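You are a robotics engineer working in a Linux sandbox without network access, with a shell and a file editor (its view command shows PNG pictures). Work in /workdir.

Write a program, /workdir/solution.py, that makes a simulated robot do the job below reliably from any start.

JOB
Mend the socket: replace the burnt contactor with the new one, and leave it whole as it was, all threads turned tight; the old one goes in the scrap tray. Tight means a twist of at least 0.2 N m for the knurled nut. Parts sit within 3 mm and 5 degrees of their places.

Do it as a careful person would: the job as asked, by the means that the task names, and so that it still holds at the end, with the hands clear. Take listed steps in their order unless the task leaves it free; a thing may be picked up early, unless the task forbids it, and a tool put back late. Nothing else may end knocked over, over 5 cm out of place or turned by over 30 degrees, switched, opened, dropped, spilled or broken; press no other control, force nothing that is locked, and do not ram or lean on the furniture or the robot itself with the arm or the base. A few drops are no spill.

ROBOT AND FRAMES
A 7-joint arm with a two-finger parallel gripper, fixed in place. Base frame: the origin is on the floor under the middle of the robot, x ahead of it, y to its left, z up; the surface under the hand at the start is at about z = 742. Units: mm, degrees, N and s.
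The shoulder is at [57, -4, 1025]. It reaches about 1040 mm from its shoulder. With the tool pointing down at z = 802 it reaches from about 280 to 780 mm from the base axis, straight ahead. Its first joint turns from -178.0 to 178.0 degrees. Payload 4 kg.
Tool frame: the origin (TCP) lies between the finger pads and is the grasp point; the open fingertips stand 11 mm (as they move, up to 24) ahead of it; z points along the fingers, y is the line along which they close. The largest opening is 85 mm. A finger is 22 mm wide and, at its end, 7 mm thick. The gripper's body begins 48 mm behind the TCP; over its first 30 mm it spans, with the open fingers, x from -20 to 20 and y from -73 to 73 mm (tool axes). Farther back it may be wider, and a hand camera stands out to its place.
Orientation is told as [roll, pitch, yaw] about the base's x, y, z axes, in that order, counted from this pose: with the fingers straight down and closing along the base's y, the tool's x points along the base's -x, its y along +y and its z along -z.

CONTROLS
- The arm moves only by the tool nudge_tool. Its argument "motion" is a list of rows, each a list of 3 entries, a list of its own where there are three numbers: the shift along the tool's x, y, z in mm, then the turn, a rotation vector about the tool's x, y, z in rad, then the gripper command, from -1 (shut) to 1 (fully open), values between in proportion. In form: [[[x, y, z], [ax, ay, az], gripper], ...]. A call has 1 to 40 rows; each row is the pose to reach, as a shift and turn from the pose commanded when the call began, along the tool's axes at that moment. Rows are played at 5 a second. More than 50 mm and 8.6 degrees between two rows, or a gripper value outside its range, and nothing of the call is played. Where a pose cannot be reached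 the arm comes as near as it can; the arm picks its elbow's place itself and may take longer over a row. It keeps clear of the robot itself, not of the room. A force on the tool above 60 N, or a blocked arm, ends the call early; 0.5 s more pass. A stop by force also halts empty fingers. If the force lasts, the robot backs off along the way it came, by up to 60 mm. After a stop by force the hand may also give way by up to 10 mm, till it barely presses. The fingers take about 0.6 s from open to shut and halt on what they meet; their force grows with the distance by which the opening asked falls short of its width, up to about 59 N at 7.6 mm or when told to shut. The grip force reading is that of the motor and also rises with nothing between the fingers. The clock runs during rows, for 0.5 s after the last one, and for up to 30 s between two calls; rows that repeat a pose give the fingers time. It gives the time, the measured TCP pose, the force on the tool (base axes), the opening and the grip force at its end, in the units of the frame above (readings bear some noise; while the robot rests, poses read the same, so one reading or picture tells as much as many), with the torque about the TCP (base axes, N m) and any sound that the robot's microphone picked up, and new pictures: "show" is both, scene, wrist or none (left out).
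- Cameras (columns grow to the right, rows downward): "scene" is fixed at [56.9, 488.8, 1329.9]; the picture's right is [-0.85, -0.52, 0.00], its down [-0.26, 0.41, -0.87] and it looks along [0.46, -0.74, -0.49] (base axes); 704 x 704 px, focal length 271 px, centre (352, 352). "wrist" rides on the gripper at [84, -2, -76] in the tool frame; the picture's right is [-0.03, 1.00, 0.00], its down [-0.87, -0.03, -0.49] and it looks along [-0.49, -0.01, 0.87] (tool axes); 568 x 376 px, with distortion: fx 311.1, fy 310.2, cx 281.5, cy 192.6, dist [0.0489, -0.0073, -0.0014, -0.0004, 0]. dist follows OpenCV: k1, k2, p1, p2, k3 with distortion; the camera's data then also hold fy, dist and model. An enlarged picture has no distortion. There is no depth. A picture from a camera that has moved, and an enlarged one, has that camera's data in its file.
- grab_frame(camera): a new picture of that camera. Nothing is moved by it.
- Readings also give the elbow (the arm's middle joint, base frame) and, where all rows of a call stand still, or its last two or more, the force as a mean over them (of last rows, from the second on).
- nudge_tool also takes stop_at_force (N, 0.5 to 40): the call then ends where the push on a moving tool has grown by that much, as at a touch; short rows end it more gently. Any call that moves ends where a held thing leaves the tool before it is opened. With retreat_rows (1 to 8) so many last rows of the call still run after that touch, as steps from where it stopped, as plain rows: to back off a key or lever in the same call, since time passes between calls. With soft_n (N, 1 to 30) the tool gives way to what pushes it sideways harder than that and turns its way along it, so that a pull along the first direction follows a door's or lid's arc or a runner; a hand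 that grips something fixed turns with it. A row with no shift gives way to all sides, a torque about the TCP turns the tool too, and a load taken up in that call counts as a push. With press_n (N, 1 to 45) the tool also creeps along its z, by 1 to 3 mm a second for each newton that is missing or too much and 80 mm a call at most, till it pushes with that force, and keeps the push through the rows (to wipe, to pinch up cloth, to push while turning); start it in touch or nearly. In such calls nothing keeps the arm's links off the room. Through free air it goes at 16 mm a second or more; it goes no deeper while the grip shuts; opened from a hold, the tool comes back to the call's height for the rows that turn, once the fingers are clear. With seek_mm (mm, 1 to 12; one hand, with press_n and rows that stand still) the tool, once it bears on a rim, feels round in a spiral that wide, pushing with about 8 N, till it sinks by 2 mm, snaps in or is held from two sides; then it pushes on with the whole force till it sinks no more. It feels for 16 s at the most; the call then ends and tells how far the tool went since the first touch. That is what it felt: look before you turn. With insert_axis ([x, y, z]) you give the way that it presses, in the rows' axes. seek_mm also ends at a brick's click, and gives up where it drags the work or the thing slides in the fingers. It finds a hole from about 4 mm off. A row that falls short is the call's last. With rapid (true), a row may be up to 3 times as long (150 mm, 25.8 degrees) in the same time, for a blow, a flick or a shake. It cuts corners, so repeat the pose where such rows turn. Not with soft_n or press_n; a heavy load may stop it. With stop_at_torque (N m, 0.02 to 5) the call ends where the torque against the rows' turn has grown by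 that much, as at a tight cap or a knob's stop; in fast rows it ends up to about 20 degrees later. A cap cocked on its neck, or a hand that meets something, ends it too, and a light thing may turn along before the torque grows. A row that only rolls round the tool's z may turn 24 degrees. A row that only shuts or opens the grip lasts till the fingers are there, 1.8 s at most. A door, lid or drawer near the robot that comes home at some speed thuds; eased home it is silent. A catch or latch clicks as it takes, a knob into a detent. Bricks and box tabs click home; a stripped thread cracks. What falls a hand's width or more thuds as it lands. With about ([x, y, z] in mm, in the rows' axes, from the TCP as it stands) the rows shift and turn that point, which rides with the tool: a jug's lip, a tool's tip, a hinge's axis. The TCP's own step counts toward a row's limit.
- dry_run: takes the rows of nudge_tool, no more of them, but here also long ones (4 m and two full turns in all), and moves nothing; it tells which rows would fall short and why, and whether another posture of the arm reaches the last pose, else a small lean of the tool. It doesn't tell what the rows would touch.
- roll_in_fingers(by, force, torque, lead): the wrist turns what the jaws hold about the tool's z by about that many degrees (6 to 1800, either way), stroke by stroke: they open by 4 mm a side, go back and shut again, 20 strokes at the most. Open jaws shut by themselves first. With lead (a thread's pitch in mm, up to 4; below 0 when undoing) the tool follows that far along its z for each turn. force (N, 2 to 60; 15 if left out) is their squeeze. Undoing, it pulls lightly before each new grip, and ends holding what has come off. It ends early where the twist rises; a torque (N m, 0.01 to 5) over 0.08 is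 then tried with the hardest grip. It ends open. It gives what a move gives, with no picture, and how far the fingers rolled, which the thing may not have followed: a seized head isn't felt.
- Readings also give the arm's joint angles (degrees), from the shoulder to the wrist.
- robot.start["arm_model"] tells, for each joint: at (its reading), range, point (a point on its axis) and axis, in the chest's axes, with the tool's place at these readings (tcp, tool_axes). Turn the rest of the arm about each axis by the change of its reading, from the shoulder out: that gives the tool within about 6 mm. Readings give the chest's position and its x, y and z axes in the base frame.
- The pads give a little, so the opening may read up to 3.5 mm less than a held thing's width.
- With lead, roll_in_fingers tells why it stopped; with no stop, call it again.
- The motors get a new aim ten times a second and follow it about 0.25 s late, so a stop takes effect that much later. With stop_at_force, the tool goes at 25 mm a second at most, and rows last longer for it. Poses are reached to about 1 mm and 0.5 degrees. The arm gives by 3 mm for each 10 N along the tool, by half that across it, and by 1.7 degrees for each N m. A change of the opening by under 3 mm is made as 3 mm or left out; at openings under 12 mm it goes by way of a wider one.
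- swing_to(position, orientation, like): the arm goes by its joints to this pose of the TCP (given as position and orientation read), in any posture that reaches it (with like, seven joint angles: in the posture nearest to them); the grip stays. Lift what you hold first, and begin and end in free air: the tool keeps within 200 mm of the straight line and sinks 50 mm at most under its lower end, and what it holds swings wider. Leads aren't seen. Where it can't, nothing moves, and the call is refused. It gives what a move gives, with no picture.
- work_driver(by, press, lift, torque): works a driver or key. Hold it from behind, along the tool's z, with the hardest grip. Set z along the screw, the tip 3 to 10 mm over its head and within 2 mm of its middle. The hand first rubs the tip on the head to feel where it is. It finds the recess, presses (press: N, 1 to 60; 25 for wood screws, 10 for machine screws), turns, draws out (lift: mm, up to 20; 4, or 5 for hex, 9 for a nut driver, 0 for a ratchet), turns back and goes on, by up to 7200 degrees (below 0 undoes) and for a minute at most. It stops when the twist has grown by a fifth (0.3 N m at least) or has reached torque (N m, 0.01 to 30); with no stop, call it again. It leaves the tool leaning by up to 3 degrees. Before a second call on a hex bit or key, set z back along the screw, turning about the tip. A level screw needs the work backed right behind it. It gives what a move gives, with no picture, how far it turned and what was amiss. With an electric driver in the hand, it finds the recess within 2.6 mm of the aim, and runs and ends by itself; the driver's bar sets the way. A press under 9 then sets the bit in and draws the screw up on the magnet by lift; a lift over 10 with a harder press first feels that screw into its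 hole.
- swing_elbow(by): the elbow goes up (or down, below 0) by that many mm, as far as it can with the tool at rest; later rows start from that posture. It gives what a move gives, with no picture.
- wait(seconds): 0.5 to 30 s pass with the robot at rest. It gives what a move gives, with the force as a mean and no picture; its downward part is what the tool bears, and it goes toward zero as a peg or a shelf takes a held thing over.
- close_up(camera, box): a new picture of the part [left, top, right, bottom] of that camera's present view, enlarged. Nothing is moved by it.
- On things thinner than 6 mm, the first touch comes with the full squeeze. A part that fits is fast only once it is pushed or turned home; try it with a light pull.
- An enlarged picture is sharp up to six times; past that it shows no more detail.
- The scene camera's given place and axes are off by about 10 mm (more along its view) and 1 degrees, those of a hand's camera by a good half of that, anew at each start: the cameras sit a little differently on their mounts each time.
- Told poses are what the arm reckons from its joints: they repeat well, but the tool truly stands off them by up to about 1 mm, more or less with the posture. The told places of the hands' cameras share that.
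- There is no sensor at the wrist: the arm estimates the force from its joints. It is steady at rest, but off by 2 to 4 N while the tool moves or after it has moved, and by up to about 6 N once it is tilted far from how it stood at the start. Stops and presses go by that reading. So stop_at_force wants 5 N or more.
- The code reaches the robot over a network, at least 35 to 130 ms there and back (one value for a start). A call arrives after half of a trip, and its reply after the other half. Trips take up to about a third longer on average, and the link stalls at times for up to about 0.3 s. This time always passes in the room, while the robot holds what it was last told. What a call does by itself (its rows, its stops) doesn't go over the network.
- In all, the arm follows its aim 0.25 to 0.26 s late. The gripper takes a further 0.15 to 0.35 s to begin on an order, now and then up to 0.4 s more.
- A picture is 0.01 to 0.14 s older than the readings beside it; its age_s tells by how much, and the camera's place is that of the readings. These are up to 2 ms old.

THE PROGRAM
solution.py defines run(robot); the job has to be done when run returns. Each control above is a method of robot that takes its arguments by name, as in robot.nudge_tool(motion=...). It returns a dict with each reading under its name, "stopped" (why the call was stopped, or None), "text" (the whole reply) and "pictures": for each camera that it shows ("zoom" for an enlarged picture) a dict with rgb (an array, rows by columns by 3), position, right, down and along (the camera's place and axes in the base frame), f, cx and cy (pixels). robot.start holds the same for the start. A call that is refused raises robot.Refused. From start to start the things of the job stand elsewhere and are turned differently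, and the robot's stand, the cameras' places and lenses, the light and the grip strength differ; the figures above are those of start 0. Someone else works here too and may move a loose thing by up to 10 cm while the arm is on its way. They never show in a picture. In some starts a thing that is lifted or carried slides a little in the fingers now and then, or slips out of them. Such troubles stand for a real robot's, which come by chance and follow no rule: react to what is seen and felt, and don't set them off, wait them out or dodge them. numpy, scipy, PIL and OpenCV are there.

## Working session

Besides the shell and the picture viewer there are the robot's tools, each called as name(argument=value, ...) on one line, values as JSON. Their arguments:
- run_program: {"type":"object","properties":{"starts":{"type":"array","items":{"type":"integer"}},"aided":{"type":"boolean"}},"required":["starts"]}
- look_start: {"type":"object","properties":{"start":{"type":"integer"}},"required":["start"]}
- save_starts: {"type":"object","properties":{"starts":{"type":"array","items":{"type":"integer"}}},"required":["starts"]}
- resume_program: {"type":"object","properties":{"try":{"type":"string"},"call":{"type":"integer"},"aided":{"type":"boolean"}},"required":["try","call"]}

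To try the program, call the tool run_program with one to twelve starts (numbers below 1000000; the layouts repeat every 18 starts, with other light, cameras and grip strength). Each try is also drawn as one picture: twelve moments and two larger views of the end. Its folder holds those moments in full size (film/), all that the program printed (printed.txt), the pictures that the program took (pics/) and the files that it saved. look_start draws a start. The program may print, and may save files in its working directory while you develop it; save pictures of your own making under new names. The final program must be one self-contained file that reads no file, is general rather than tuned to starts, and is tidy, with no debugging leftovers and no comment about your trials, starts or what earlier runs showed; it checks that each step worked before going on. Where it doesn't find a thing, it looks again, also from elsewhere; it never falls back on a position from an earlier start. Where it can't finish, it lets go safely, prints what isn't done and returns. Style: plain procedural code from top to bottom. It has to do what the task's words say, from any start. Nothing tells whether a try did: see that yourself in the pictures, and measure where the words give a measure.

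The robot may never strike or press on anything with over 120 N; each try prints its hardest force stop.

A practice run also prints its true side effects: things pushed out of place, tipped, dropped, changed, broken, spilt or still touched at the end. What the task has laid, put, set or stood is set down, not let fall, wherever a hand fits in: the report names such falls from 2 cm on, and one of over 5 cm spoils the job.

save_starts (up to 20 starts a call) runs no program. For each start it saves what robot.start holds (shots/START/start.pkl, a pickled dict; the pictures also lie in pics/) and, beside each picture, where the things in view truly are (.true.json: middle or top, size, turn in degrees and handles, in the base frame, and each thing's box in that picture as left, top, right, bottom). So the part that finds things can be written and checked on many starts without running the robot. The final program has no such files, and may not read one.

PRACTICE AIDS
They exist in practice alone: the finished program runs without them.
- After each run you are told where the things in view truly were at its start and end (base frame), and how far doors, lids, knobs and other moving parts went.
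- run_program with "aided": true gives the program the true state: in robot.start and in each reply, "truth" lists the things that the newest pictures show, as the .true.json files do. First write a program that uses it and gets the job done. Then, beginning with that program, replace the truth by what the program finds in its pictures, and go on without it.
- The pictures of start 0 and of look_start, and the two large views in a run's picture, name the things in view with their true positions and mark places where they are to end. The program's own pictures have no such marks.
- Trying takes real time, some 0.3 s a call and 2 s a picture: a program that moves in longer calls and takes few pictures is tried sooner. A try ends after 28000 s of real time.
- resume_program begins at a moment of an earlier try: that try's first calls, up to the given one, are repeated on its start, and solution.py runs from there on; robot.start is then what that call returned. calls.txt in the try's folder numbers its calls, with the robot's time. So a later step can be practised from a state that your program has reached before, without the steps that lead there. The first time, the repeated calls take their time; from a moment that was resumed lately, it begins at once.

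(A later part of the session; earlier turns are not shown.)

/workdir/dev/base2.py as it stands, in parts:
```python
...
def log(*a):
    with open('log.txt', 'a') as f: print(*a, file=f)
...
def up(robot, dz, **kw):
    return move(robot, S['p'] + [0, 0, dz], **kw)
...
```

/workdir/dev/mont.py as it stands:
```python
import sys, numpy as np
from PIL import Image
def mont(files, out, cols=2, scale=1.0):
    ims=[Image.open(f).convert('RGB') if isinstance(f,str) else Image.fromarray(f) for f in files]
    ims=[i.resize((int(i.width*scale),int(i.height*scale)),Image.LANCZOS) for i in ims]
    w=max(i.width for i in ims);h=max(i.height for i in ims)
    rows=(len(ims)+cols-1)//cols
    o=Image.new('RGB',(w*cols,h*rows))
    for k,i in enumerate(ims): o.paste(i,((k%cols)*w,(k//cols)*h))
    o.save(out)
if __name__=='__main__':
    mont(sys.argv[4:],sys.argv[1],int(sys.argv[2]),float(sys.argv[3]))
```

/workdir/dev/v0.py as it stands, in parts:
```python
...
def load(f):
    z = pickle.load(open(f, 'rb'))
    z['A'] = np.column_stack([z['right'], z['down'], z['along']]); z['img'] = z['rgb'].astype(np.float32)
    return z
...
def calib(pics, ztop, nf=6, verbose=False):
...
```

View /workdir/pics/m.png

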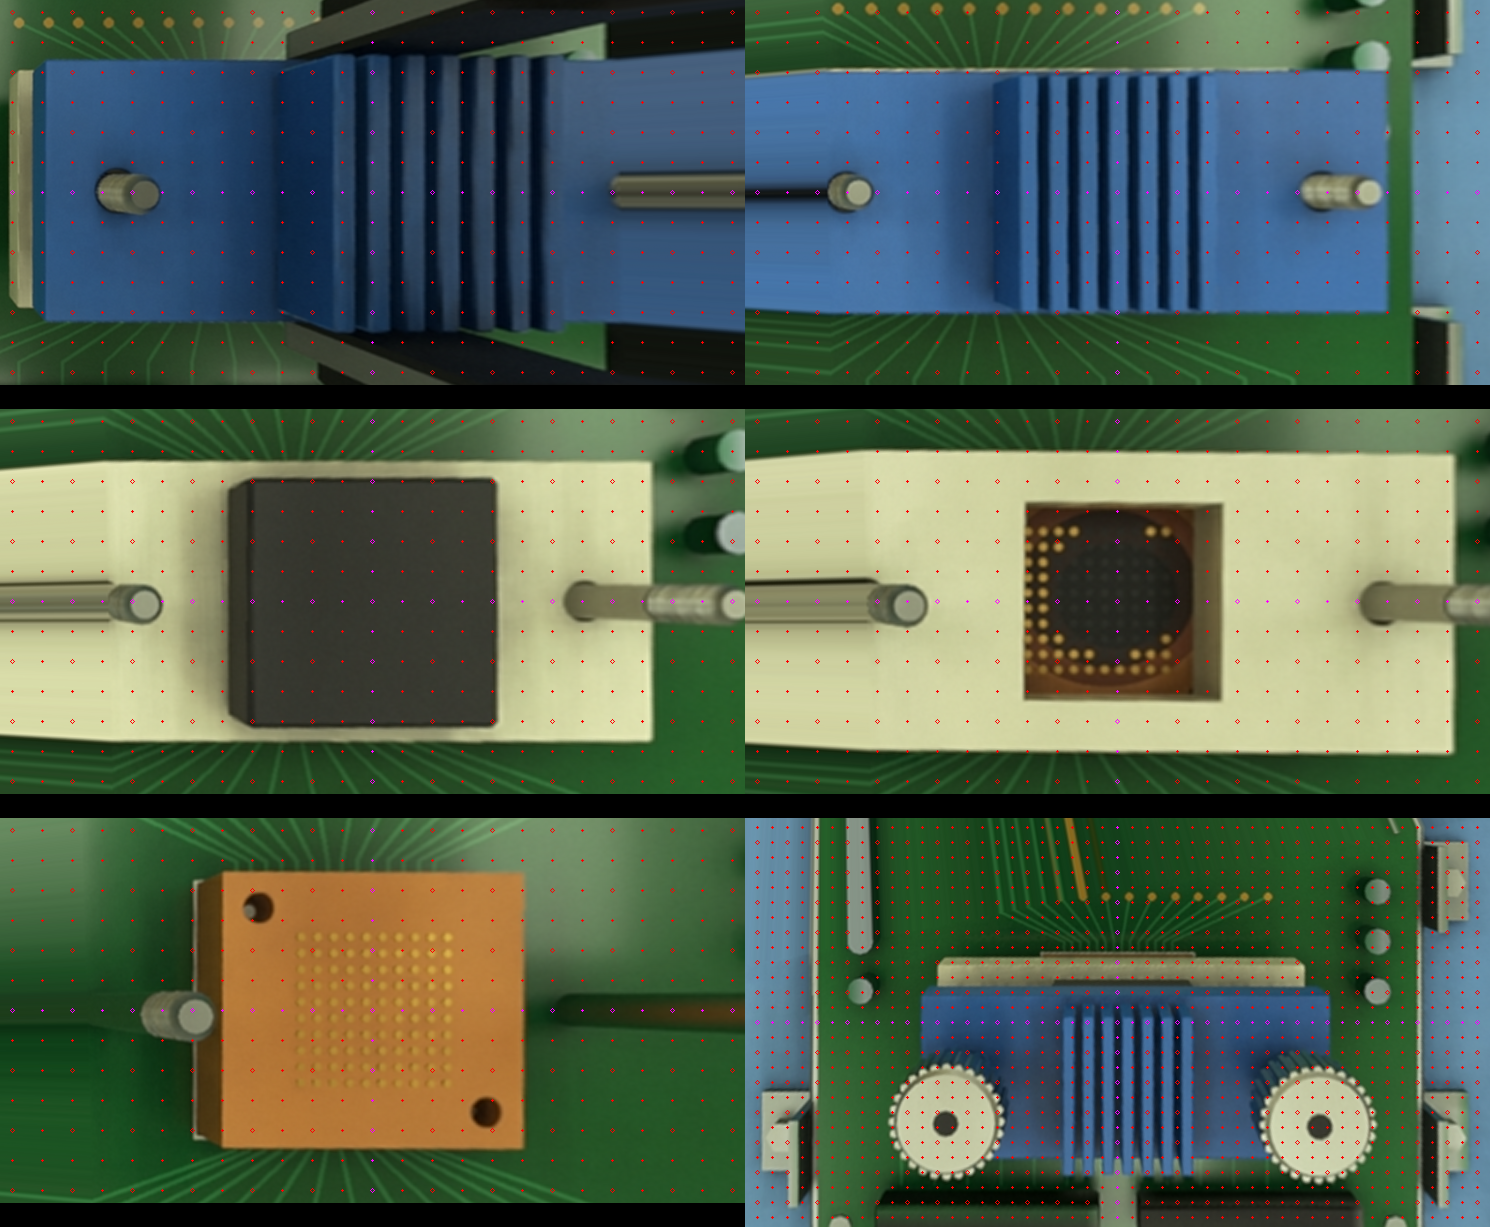

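```bash
cd /workdir/dev && cat > a_head.py <<'EOF'
"""Mend the test socket: swap the burnt contactor for the new one.

The socket is a stack on a fixed load board: contactor (on two dowels), guide frame (on two
studs), pusher block (in the frame's window), finned bridge (on the studs), two knurled nuts.

Lengths are in mm and angles in degrees. A pose is a pair (point, rotation matrix). A part's own
frame has its origin in the middle of its foot, x along its length and z up. The board's frame
has its origin under the contactor, x along the studs and y away from the robot. Sizes are
nominal; the scale of the socket at hand is measured and multiplies them.
"""
import cv2
import numpy as np
from scipy.optimize import least_squares
from scipy.spatial.transform import Rotation

# The robot
BENCH_ABOUT = 742.0                       # rough height of the bench, for the first look only
TOOL_DOWN = np.diag([-1.0, 1.0, -1.0])    # the tool's axes at orientation [0, 0, 0]
SHOULDER = np.array([60.0, 0.0, 1025.0])
ARM_LENGTH = 733.0                        # shoulder to wrist, all but stretched
HAND_LENGTH = 309.5                       # wrist to TCP
WRIST_RANGE = (15.0, 345.0)               # the tool's yaw, counted from the arm's bearing
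UP = np.array([0.0, 0.0, 1.0])

# The socket
BOARD_HEIGHT = 22.0
STUD_X = 43.0
STUD_TOP = 58.0
FIN_TOP = 58.0
PITCH = 1.0
THREAD_LENGTH = 7.0
GOLD_PADS = np.array([[x, -42.0, 0.0] for x in np.linspace(-50, 50, 14)])

# size; height of the foot over the board when seated; depth of the fit; height of the
# fingertips over the foot in a grasp; the turn after which the part looks the same again
SHAPES = {
    "contactor": dict(size=(50, 46, 14), seat=0, depth=9, tips=3, repeat=180),
    "frame": dict(size=(110, 50, 10), seat=14, depth=42, tips=1.5, repeat=180),
    "pusher": dict(size=(42, 42, 19), seat=17, depth=7, tips=9, repeat=90),
    "bridge": dict(size=(110, 44, 22), seat=36, depth=20, tips=1.5, repeat=180),
    "nut": dict(size=(26.5, 26.5, 27), seat=46, depth=4, tips=14.5, repeat=15),
}

arm = {}      # commanded pose and opening, last readings, the hand camera's mount and its error
world = {}    # the board's pose, the socket's scale, the bench's height, the tray, the parts


# ---------------------------------------------------------------- geometry

def turn(axis, degrees):
    return Rotation.from_euler(axis, degrees, degrees=True).as_matrix()


def turn_by(vector):
    return Rotation.from_rotvec(vector, degrees=True).as_matrix()


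def wrap(angle, period=360.0):
    return (angle + period / 2) % period - period / 2


def heading(vector):
    return float(np.degrees(np.arctan2(vector[1], vector[0])))


def lean(rotation):
    return float(np.degrees(np.arccos(np.clip(rotation[2, 2], -1, 1))))


def chain(outer, inner):
    return outer[0] + outer[1] @ inner[0], outer[1] @ inner[1]


def inverse(pose):
    return -pose[1].T @ pose[0], pose[1].T


def placed(pose, nominal_points):
    """Where points of a part or of the board lie when it has this pose."""
    return pose[0] + world["scale"] * np.asarray(nominal_points, float) @ pose[1].T


def lattice(xs, ys, zs):
    return np.stack(np.meshgrid(xs, ys, zs), -1).reshape(-1, 3).astype(float)


def steps(half, step):
    count = int(half / step)
    return np.arange(-count, count + 1) * step


def corners(shape):
    length, width, height = SHAPES[shape]["size"]
    return lattice([-length / 2, length / 2], [-width / 2, width / 2], [0, height])


def tip_reach(opening):
    """How far the fingertips stand ahead of the TCP."""
    return float(np.interp(opening, [0, 28, 40, 50, 65, 85], [24, 23.9, 22.9, 21.2, 17.9, 11.2]))


def hand_blocks(opening):
    """Corners of convex blocks that hold the fingers and their links, in the tool's frame."""
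    inner, tip = opening / 2, tip_reach(opening)
    finger = np.vstack([lattice([-11, 11], [inner, inner + 7], [tip]),
                        lattice([-11, 11], [inner, inner + 14], [tip - 8, tip - 38])])
    links = np.vstack([lattice([-14, 14], [inner + 2, inner + 20], [tip - 34]),
                       lattice([-20, 20], [inner + 2, inner + 34], [tip - 48]),
                       lattice([-20, 20], [8, inner + 38], [-60])])
    return [block * [1, side, 1] for block in (finger, links) for side in (1, -1)]


EOF
cat > b_vision.py <<'EOF'
# ---------------------------------------------------------------- pictures

def read_pose(reply):
    return np.array(reply["position"], float), turn("xyz", reply["orientation"]) @ TOOL_DOWN


def told_camera(picture):
    axes = np.column_stack([picture["right"], picture["down"], picture["along"]])
    return np.array(picture["position"], float), Rotation.from_matrix(axes).as_matrix()


def corrected(camera, error):
    return chain(camera, (error[:3], turn_by(error[3:6])))


def project(view, points):
    local = (points - view["camera"][0]) @ view["camera"][1]
    return local[..., :2] / np.maximum(local[..., 2:], 1.0) * view["f"] + view["centre"]


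def on_level(view, pixels, height):
    """The points at this height that show at these pixels."""
    flat = (np.atleast_2d(pixels) - view["centre"]) / view["f"]
    rays = np.column_stack([flat, np.ones(len(flat))]) @ view["camera"][1].T
    return view["camera"][0] + rays * (height - view["camera"][0][2]) / np.minimum(rays[:, 2:], -0.05)


def sample(image, pixels):
    """Values of an image at an array of pixels; zero outside it."""
    grid = pixels.astype(np.float32).reshape(-1, pixels.shape[-2], 2)
    values = cv2.remap(image, grid, None, cv2.INTER_LINEAR)
    return values.reshape(pixels.shape[:-1] + image.shape[2:])


def silhouette(view, points):
    mask = np.zeros(view["image"].shape[:2], np.uint8)
    hull = cv2.convexHull(np.clip(project(view, points), -2e4, 2e4).round().astype(np.int32))
    return cv2.fillConvexPoly(mask, hull, 1) > 0


def make_view(picture, reply):
    """A picture with its corrected camera, the tool's pose, and the pixels free of fingers."""
    told = told_camera(picture)
    view = dict(image=cv2.GaussianBlur(picture["rgb"].astype(np.float32), (0, 0), 0.7),
                told=told, camera=corrected(told, arm["camera error"]), tool=read_pose(reply),
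                f=picture["f"], centre=np.array([picture["cx"], picture["cy"]]))
    clear = np.zeros(view["image"].shape[:2], np.float32)
    clear[1:-1, 1:-1] = 1
    for block in hand_blocks(reply["opening"]):
        clear[silhouette(view, view["tool"][0] + block @ view["tool"][1].T)] = 0
    view["clear"] = cv2.erode(clear, np.ones((7, 7), np.uint8))
    return view


def pixels_per_mm(view, point):
    return view["f"] / max((point - view["camera"][0]) @ view["camera"][1][:, 2], 30.0)


def largest_patch(mask, closing):
    """Pixels of the largest connected patch of a mask."""
    mask = cv2.morphologyEx(mask.astype(np.uint8), cv2.MORPH_OPEN, np.ones((3, 3), np.uint8))
    mask = cv2.morphologyEx(mask, cv2.MORPH_CLOSE, np.ones((closing, closing), np.uint8))
    count, labels, stats, _ = cv2.connectedComponentsWithStats(mask)
    if count < 2:
        return np.zeros((0, 2))
    return np.argwhere(labels == 1 + np.argmax(stats[1:, cv2.CC_STAT_AREA]))[:, ::-1].astype(float)


def find_discs(view, around, span, radius, sign):
    """Level discs near a point, lighter (sign 1) or darker (-1) than their ground; best first."""
    cell = radius / 6
    offsets = steps(span + 2.2 * radius, cell)
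    points = around + lattice(offsets, offsets, [0]).reshape(len(offsets), len(offsets), 3)
    pixels = project(view, points)
    disc = (np.hypot(*np.mgrid[-13:14, -13:14]) < 6).astype(np.float32)
    match = sign * cv2.matchTemplate(sample(view["image"], pixels)[..., 0],
                                     cv2.GaussianBlur(disc, (0, 0), 1.2), cv2.TM_CCOEFF_NORMED)
    seen = cv2.erode(sample(view["clear"], pixels), np.ones((17, 17), np.uint8))[13:-13, 13:-13]
    peaks = (match == cv2.dilate(match, np.ones((13, 13), np.uint8))) & (match > 0.75) & (seen > 0.9)
    found = []
    for row, column in np.argwhere(peaks[1:-1, 1:-1]) + 1:
        shift = [peak_offset(*match[row, column - 1:column + 2]),
                 peak_offset(*match[row - 1:row + 2, column]), 0]
        found.append((match[row, column], points[row + 13, column + 13] + cell * np.array(shift)))
    return [point for _, point in sorted(found, key=lambda item: -item[0])]


def peak_offset(before, peak, after):
    return np.clip(0.5 * (before - after) / np.minimum(before - 2 * peak + after, -1e-6), -1, 1)


# ---------------------------------------------------------------- edge models of the parts

def line(start, end, spacing):
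    start, end = np.array(start, float), np.array(end, float)
    length = np.linalg.norm(end - start)
    count = max(2, int(length / spacing))
    points = start + np.outer((np.arange(count) + 0.5) / count, end - start)
    return np.hstack([points, np.tile((end - start) / length, (count, 1))])


def rectangle(half_x, half_y, z, spacing=3.0):
    ring = [(-half_x, -half_y, z), (half_x, -half_y, z), (half_x, half_y, z), (-half_x, half_y, z)]
    return np.vstack([line(ring[i - 1], ring[i], spacing) for i in range(4)])


def circle(x, y, z, radius, count):
    angles = np.arange(count) * 2 * np.pi / count
    cos, sin, zero = np.cos(angles), np.sin(angles), np.zeros(count)
    return np.column_stack([x + radius * cos, y + radius * sin, z + zero, -sin, cos, zero])


# Rows of point and direction along the edges that show in a picture
EDGES = {
    "contactor": np.vstack([rectangle(25, 23, 14, 2), rectangle(25, 23, 0, 5),
                            circle(-19, -17, 14, 2.55, 20), circle(19, 17, 14, 2.55, 20)]),
    "frame": np.vstack([rectangle(55, 25, 10), rectangle(16.5, 16.5, 10), rectangle(55, 25, 0, 6),
                        circle(-STUD_X, 0, 10, 3.55, 20), circle(STUD_X, 0, 10, 3.55, 20)]),
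    "pusher": np.vstack([rectangle(20.8, 20.8, 18.8, 1.5), rectangle(20.8, 20.8, 7.2, 2)]),
    "bridge": np.vstack([rectangle(55, 22, 10), rectangle(55, 22, 0, 6),
                         circle(-STUD_X, 0, 10, 3.55, 20), circle(STUD_X, 0, 10, 3.55, 20)]
                        + [line((x + side, -18, 22), (x + side, 18, 22), 7)
                           for x in range(-15, 16, 5) for side in (-1.3, 1.3)]),
    "nut": np.vstack([circle(0, 0, 27, 3.0, 30), circle(0, 0, 27, 11.3, 40)]),
}

# Boxes (least and greatest corner) that hide a part's own edges
SOLIDS = {
    "contactor": [[(-25, -23, 0), (25, 23, 14)]],
    "frame": [[(-55, -25, 0), (55, 25, 10)]],
    "pusher": [[(-20.8, -20.8, 7.2), (20.8, 20.8, 18.8)]],
    "bridge": [[(-55, -22, 0), (55, 22, 10)], [(-16.3, -19.5, 10), (16.3, 19.5, 22)]],
    "nut": [[(-12, -12, 14), (12, 12, 27)]],
}

# Where a part's colour is read: four points on its face, then four about its middle
COLOUR_SPOTS = {
    "contactor": np.vstack([lattice([-22.5, 22.5], [-9, 9], [14]), lattice([-3, 3], [-3, 3], [14])]),
    "frame": np.vstack([lattice([-33, -24], [-12, 12], [10]), lattice([-3, 3], [-3, 3], [10])]),
    "pusher": np.vstack([lattice([-13, 13], [-13, 13], [19]), lattice([-3, 3], [-3, 3], [19])]),
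    "bridge": np.vstack([lattice([-28, 28], [-12, 12], [10]), lattice([-5, 5], [-5, 5], [22])]),
    "nut": np.vstack([lattice([-5, 5], [-5, 5], [27]), lattice([-0.5, 0.5], [-0.5, 0.5], [27])]),
}


def visible_edges(view, shape, pose):
    """The rows of a part's edge model that the part itself does not hide from the camera."""
    edges = EDGES[shape]
    sight = pose[1].T @ (view["camera"][0] - pose[0]) / world["scale"] - edges[:, :3] + 1e-9
    hidden = np.zeros(len(edges), bool)
    for least, greatest in np.array(SOLIDS[shape], float):
        first, second = (least + 0.05 - edges[:, :3]) / sight, (greatest - 0.05 - edges[:, :3]) / sight
        leave = np.maximum(first, second).min(1)
        hidden |= (np.minimum(first, second).max(1) < leave) & (leave > 0)
    return edges[~hidden]


def colour_fits(view, part, points, rotation):
    """For each of several places: has the picture this part's colours there?"""
    pixels = project(view, points[:, None] + placed((0, rotation), COLOUR_SPOTS[part["shape"]]))
    seen = sample(view["clear"], pixels)[..., None] + 1e-6
    colours = sample(view["image"], pixels) * seen
    face = colours[:, :4].sum(1) / seen[:, :4].sum(1) + 1
    middle = colours[:, 4:].sum(1) / seen[:, 4:].sum(1) + 1
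    red, green, blue = face.T
    dark_middle = middle[:, 0] < 0.65 * red
    if part["shape"] == "contactor":
        return (red > 1.05 * green) & (red > 1.6 * blue) & (dark_middle == part["burnt"])
    if part["shape"] == "frame":
        return (red > 0.95 * blue) & (red > 0.75 * green) & (green > 0.7 * red) & (green > 60)
    if part["shape"] == "pusher":
        return (face.max(1) < 130) & (face.max(1) < 1.6 * face.min(1) + 6)
    if part["shape"] == "bridge":
        return (blue > 1.2 * red) & (blue > 1.05 * green)
    return dark_middle & (face.max(1) < 1.9 * face.min(1))


def guess_poses(view, part, points, rotations, spacing, count):
    """Of all these places and turns, the few where the part's edges best match the picture's."""
    sigma = max(0.5, 0.5 * spacing * pixels_per_mm(view, points.mean(0)))
    smooth = cv2.GaussianBlur(np.log(view["image"] + 25), (0, 0), sigma)
    across, down = (cv2.Sobel(smooth, cv2.CV_32F, *way, scale=sigma / 8) for way in ((1, 0), (0, 1)))
    weight = view["clear"] / ((across ** 2 + down ** 2).sum(2) + 0.04 ** 2)
    field = np.dstack([(down ** 2 - across ** 2).sum(2), -2 * (across * down).sum(2)]) * weight[..., None]
    scored = []
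    for rotation in rotations:
        for batch in np.array_split(points, len(points) // 8000 + 1):
            batch = batch[colour_fits(view, part, batch, rotation)]
            if not len(batch):
                continue
            edges = visible_edges(view, part["shape"], (batch.mean(0), rotation))
            if len(edges) < 20:
                continue
            spots = batch[:, None] + placed((0, rotation), edges[:, :3])
            pixels = project(view, spots)
            x, y = np.moveaxis(project(view, spots + edges[:, 3:] @ rotation.T) - pixels, 2, 0)
            seen = sample(field, pixels)
            scores = ((seen[..., 0] * (x * x - y * y) + seen[..., 1] * 2 * x * y) / (x * x + y * y + 1e-9)).mean(1)
            scored += [(scores[i], batch[i], rotation) for i in np.argsort(-scores)[:60]]
    best = []
    for _, point, rotation in sorted(scored, key=lambda item: -item[0]):
        outline = placed((point, rotation), corners(part["shape"]))
        if all(np.abs(outline - placed(pose, corners(part["shape"]))).max() > 2.5 * spacing for pose in best):
            best.append((point, rotation))
            if len(best) == count:
                break
    return best


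def match_edges(view, shape, pose, span):
    """Model points, their normals in the picture, the nearby picture edges, and which are real."""
    edges = visible_edges(view, shape, pose)
    edges = edges[sample(view["clear"], project(view, placed(pose, EDGES[shape][:, :3])[:0 if not len(edges) else None]
                                                if not len(edges) else placed(pose, edges[:, :3]))) > 0.9] if len(edges) else edges
    if not len(edges):
        return edges[:, :3], np.zeros((0, 2)), np.zeros((0, 2)), np.zeros(0, bool)
    spots = placed(pose, edges[:, :3])
    pixels = project(view, spots)
    along = project(view, spots + 0.1 * edges[:, 3:] @ pose[1].T) - pixels
    along /= np.linalg.norm(along, axis=1, keepdims=True) + 1e-9
    normals = along[:, ::-1] * [1, -1]
    reach = max(2.5, span * pixels_per_mm(view, spots.mean(0)))
    offsets = steps(reach + 1.5, 0.5)
    across = pixels[:, None] + offsets[:, None] * normals[:, None]
    profile = np.log(25 + np.mean([sample(view["image"], across + shift * along[:, None])
                                   for shift in (-2, -1, 0, 1, 2)], axis=0))
    profile = np.exp(profile) / np.exp(profile).mean((1, 2), keepdims=True)
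    slope = np.linalg.norm(profile[:, 4:] - profile[:, :-4], axis=2)
    inner, offsets = slope[:, 1:-1], offsets[3:-3]
    peaks = (inner >= slope[:, :-2]) & (inner >= slope[:, 2:]) & (sample(view["clear"], across)[:, 3:-3] > 0.5)
    merit = peaks * inner / (inner + 0.25) * np.exp(-(offsets / reach) ** 2)
    rows, best = np.arange(len(edges)), merit.argmax(1)
    shift = offsets[best] + 0.5 * peak_offset(*(slope[rows, best + i] for i in range(3)))
    return edges[:, :3], normals, pixels + shift[:, None] * normals, peaks[rows, best] & (inner[rows, best] > 0.06)


def fit_pose(views, shape, guess, slack):
    """Pull a pose onto the pictures' edges. Gives it, and the share of the edges that agree.

    slack is how far the guess may be off: three shifts, then three turns, about its own axes.
    """
    def pose_at(change):
        return chain(guess, (change[:3], turn_by(change[3:])))

    def misses(change):
        pose = pose_at(change)
        return np.concatenate([((project(view, placed(pose, points)) - found) * normals).sum(1)
                               for view, (points, normals, found, _) in zip(views, matches)])

    change, prior = np.zeros(6), np.diag(1 / np.array(slack, float) ** 2)
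    zoom = pixels_per_mm(views[-1], guess[0])
    for span in (2.0, 1.4, 1.0, 0.7, 0.5):
        matches = [match_edges(view, shape, pose_at(change), span) for view in views]
        real = np.concatenate([match[3] for match in matches])
        if real.sum() < 20:
            return guess, 0.0
        for _ in range(3):
            miss = misses(change)
            slopes = np.column_stack([(misses(change + nudge) - miss) / 0.01 for nudge in 0.01 * np.eye(6)])
            weighted = slopes.T * real * 0.5 / (1 + (miss / max(0.6, 0.3 * span * zoom)) ** 2)
            change = change - np.linalg.solve(weighted @ slopes + prior, weighted @ miss + prior @ change)
    agree = real & (np.abs(misses(change)) < max(0.9, 0.35 * zoom))
    return pose_at(change), float(agree.sum() / max(len(agree), 0.3 * len(EDGES[shape])))


def best_pose(view, part, points, rotations, spacing, slack, count=3):
    """The part's pose near one of these places and turns, and its quality from 0 to 1."""
    best = None, 0.0
    for guess in guess_poses(view, part, points, rotations, spacing, count):
        pose, quality = fit_pose([view], part["shape"], guess, slack)
        if quality > best[1] + 0.02 and colour_fits(view, part, pose[0][None], pose[1])[0]:
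            best = pose, quality
    return best


EOF
python3 - <<'EOF'
s=open('b_vision.py').read()
a=s.index('    edges = edges[sample(view["clear"], project(view, placed(pose, EDGES'); b=s.index('    if not len(edges):\n        return edges[:, :3]')
s=s[:a]+'''    if len(edges):
        edges = edges[sample(view["clear"], project(view, placed(pose, edges[:, :3]))) > 0.9]
'''+s[b:]
s=s.replace('''    profile = np.log(25 + np.mean([sample(view["image"], across + shift * along[:, None])
                                   for shift in (-2, -1, 0, 1, 2)], axis=0))
    profile = np.exp(profile) / np.exp(profile).mean((1, 2), keepdims=True)
''','''    profile = 25 + np.mean([sample(view["image"], across + shift * along[:, None]) for shift in range(-2, 3)], axis=0)
    profile /= profile.mean((1, 2), keepdims=True)
''')
open('b_vision.py','w').write(s)
EOF
cat > t3.py <<'EOF'
import pickle, glob, time, v0
exec(open('a_head.py').read() + open('b_vision.py').read())
from mont import mont
np.set_printoptions(suppress=True, linewidth=200, precision=2)
pics = [v0.load(f) for f in sorted(glob.glob('../runs/008_start0/*cal.pkl'))]
e, X, C, yaw, s, rr = v0.calib(pics, 844.2, 6)
arm['camera error'] = e; world['scale'] = s
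def V(f):
    z = pickle.load(open(f, 'rb')); v = make_view(z, dict(position=z['tcp'], orientation=z['ori'], opening=z['opening'])); v['truth'] = z['truth']; return v
def draw(v, shape, pose):
    im = (v['image'] * (0.6 + 0.4 * v['clear'][..., None]) + (1 - v['clear'][..., None]) * [50, 0, 0]).astype(np.uint8).copy()
    if pose is not None:
        P, n, f, real = match_edges(v, shape, pose, 0.5); px = project(v, placed(pose, P))
        for p, q, r in zip(px, f, real):
            cv2.circle(im, tuple(int(round(x)) for x in p), 1, (0, 255, 0) if r and np.linalg.norm(p - q) < 1 else (255, 255, 0) if r else (255, 0, 0), -1)
    return im
NAMES = dict(bridge='finned bridge', pusher='pusher block', frame='guide frame', burnt='burnt contactor', new='contactor', nut='knurled nut')
out = []
for f in sorted(glob.glob('../runs/00[67]_start0/k0*.pkl'))[:54]:
    key = [k for k in NAMES if k in f]
    if not key or 'scene' in f or 'open' in f: continue
    key = key[0]; v = V(f); shape = 'contactor' if key in ('burnt', 'new') else key
    t = min([t for t in v['truth'] if t['name'] == NAMES[key]], key=lambda t: np.linalg.norm(t['centre'][:2] - v['tool'][0][:2]))
    P = np.array(t['centre'][:2] + [t['foot_top_z'][0]]); t0 = time.time()
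    pose, q = best_pose(v, dict(shape=shape, burnt=key == 'burnt'), P + [0.4, 0.4, 0.5] + lattice(steps(8, 1), steps(8, 1), [-3, 0, 3]), [turn('z', t['yaw'] + a) for a in (-5, -2, 1, 4)], 1, [5, 5, 5, 5, 5, 5])
    if pose is None: print(f, 'none'); continue
    print(f[8:], 'q %.2f' % q, pose[0], pose[0] - P, Rotation.from_matrix(turn('z', -t['yaw']) @ pose[1]).as_rotvec(degrees=True), 'tool', chain(inverse(v['tool']), pose)[0], '%.1fs' % (time.time() - t0))
    if 'held' in f or 'parked' in f: out.append(draw(v, shape, pose))
mont(out[:1] + out[3:11], '../pics/m.png', 3, 0.9)
EOF
python3 t3.py
```

```text
006_start0/k005_overnut.pkl q 0.96 [607.5  215.17 813.37] [ 0.5  -0.83 -0.63] [0.06 0.2  4.  ] tool [-0.36  0.99 86.72] 0.0s
006_start0/k006_nutgrip.pkl q 0.97 [607.44 216.06 814.1 ] [0.44 0.06 0.1 ] [ 0.03 -0.19  1.  ] tool [-0.39  0.02 40.3 ] 0.0s
006_start0/k007_nutheld.pkl q 0.97 [607.46 215.75 844.99] [ 0.46 -1.25 -0.01] [-0.88 -0.25  1.  ] tool [-0.76  0.06 42.81] 0.0s
006_start0/k008_nutparked.pkl q 1.00 [450.15 328.59 740.86] [ 0.15 -0.41 -1.14] [ 0.32  0.16 -2.  ] tool [-1.19  0.25 94.14] 0.0s
006_start0/k009_overnut.pkl q 1.00 [599.41 123.65 815.08] [ 0.41 -1.35 -0.92] [ 0.23 -0.33 -2.  ] tool [-0.59  0.3  85.22] 0.0s
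006_start0/k010_nutgrip.pkl q 0.97 [599.29 124.8  815.55] [ 0.29 -0.2  -0.45] [-0.22 -0.13  4.  ] tool [-0.4  -0.05 39.85] 0.0s
006_start0/k011_nutheld.pkl q 0.96 [599.28 124.9  847.77] [ 0.28 -1.1  -0.23] [ 0.03 -0.26 -5.  ] tool [-0.52  0.14 39.73] 0.0s
006_start0/k012_nutparked.pkl q 1.00 [399.83 279.4  740.84] [-0.17 -0.6  -1.16] [-0.14  0.3   1.  ] tool [-0.65 -0.01 91.06] 0.0s
006_start0/k013_bridge_over.pkl q 0.83 [603.41 170.4  804.65] [0.41 0.4  0.65] [0.24 0.26 0.02] tool [ 0.19  0.48 95.25] 0.1s
006_start0/k016_bridge_grip.pkl q 0.80 [603.08 169.24 803.39] [ 0.08 -0.76 -0.61] [ 0.01 -0.48 -0.05] tool [-1.11  0.18 23.21] 0.1s
006_start0/k017_bridge_held.pkl q 0.88 [603.21 169.57 844.26] [ 0.21 -0.43 -0.74] [-0.02 -0.34  0.04] tool [-0.98  0.19 23.24] 0.1s
006_start0/k019_bridge_parked.pkl q 0.91 [470.69 168.61 740.76] [ 0.69 -1.39 -1.24] [-0.13 -0.54 -0.01] tool [-0.9   1.02 84.54] 0.1s
006_start0/k020_pusher_over.pkl q 0.98 [603.77 170.41 783.82] [ 0.77  0.41 -0.18] [ 0.2   2.65 -0.06] tool [  0.08   1.07 115.77] 0.1s
006_start0/k023_pusher_grip.pkl q 0.90 [602.68 167.31 781.63] [-0.32 -2.69 -2.37] [ 0.5  -0.45  0.85] tool [-2.6  -0.1  33.57] 0.1s
006_start0/k024_pusher_held.pkl q 0.90 [602.38 167.19 841.44] [-0.62 -2.81 -3.56] [ 0.67 -1.93  0.98] tool [-3.53 -0.18 35.16] 0.1s
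006_start0/k026_pusher_parked.pkl q 0.95 [401.24  60.41 741.86] [ 0.24  0.41 -0.14] [0.09 2.48 0.43] tool [ 0.71  0.92 91.65] 0.1s
006_start0/k027_frame_over.pkl q 0.92 [603.44 168.97 780.18] [ 0.44 -1.03  0.18] [ 0.15 -0.13  0.37] tool [ -1.55   1.09 118.82] 0.1s
006_start0/k030_frame_grip.pkl q 0.92 [603.24 169.14 780.03] [ 0.24 -0.86  0.03] [ 0.3  -0.26  0.37] tool [-1.67 -0.02 21.17] 0.1s
006_start0/k031_frame_held.pkl q 1.00 [603.07 168.76 844.92] [ 0.07 -1.24 -0.08] [ 0.11 -0.23  0.28] tool [-1.54  0.07 21.08] 0.1s
006_start0/k033_frame_parked.pkl q 1.00 [380.26 168.85 741.55] [ 0.26 -1.15 -0.45] [-0.05 -0.26  0.34] tool [-1.66  0.21 81.65] 0.1s
006_start0/k034_burnt_over.pkl q 0.99 [603.29 169.78 765.42] [ 0.29 -0.22  0.42] [ 0.1  -0.38 -0.03] tool [-0.52  0.04 94.78] 0.1s
006_start0/k037_burnt_grip.pkl q 0.94 [603.24 169.49 765.18] [ 0.24 -1.51  0.18] [ 0.13 -0.38  0.03] tool [-0.99  0.28 24.02] 0.1s
006_start0/k038_burnt_held.pkl q 1.00 [602.77 169.74 841.51] [-0.23 -1.26 -0.49] [ 0.05 -0.27  0.02] tool [-0.48  0.17 24.19] 0.1s
007_start0/k001_new_held.pkl q 0.99 [502.48 -26.58 827.59] [-0.52 -0.58 -0.41] [ 0.12 -0.28  0.22] tool [-0.41  0.38 25.21] 0.1s
007_start0/k002_new_grip.pkl q 0.95 [603.28 169.73 765.45] [ 0.28 -1.27  0.45] [ 0.26 -0.27  0.18] tool [-0.36  0.11 24.75] 0.1s
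007_start0/k003_new_over.pkl q 0.99 [603.43 169.99 765.51] [ 0.43 -1.01  0.51] [ 0.12 -0.4   0.15] tool [-0.53  0.3  94.39] 0.1s
007_start0/k004_frame_held.pkl q 1.00 [380.06 168.45 848.85] [ 0.06 -0.55 -0.15] [-0.07 -0.26  0.25] tool [-1.36  0.02 21.35] 0.1s
007_start0/k005_frame_over.pkl q 0.90 [603.85 169.43 780.12] [ 0.85 -0.57  0.12] [ 0.31 -0.17  0.27] tool [ -1.53   0.67 120.38] 0.1s
007_start0/k006_pusher_held.pkl q 0.89 [399.85  57.76 835.63] [-0.15 -3.24 -3.37] [ 1.08 -2.69  0.55] tool [-2.63 -0.13 34.87] 0.1s
007_start0/k007_pusher_over.pkl q 0.84 [603.69 170.47 783.42] [ 0.69 -0.53 -0.58] [ 0.08 -0.74  0.76] tool [  0.03   0.68 116.38] 0.1s
007_start0/k008_bridge_held.pkl q 0.85 [470.26 169.32 847.34] [ 0.26 -0.68 -0.66] [-0.08 -0.3   0.13] tool [-0.76  0.26 22.76] 0.1s
007_start0/k009_bridge_over.pkl q 0.87 [603.4  169.48 803.19] [ 0.4  -0.52 -0.81] [ 0.19 -0.3   0.18] tool [-0.46  0.74 97.11] 0.1s
```

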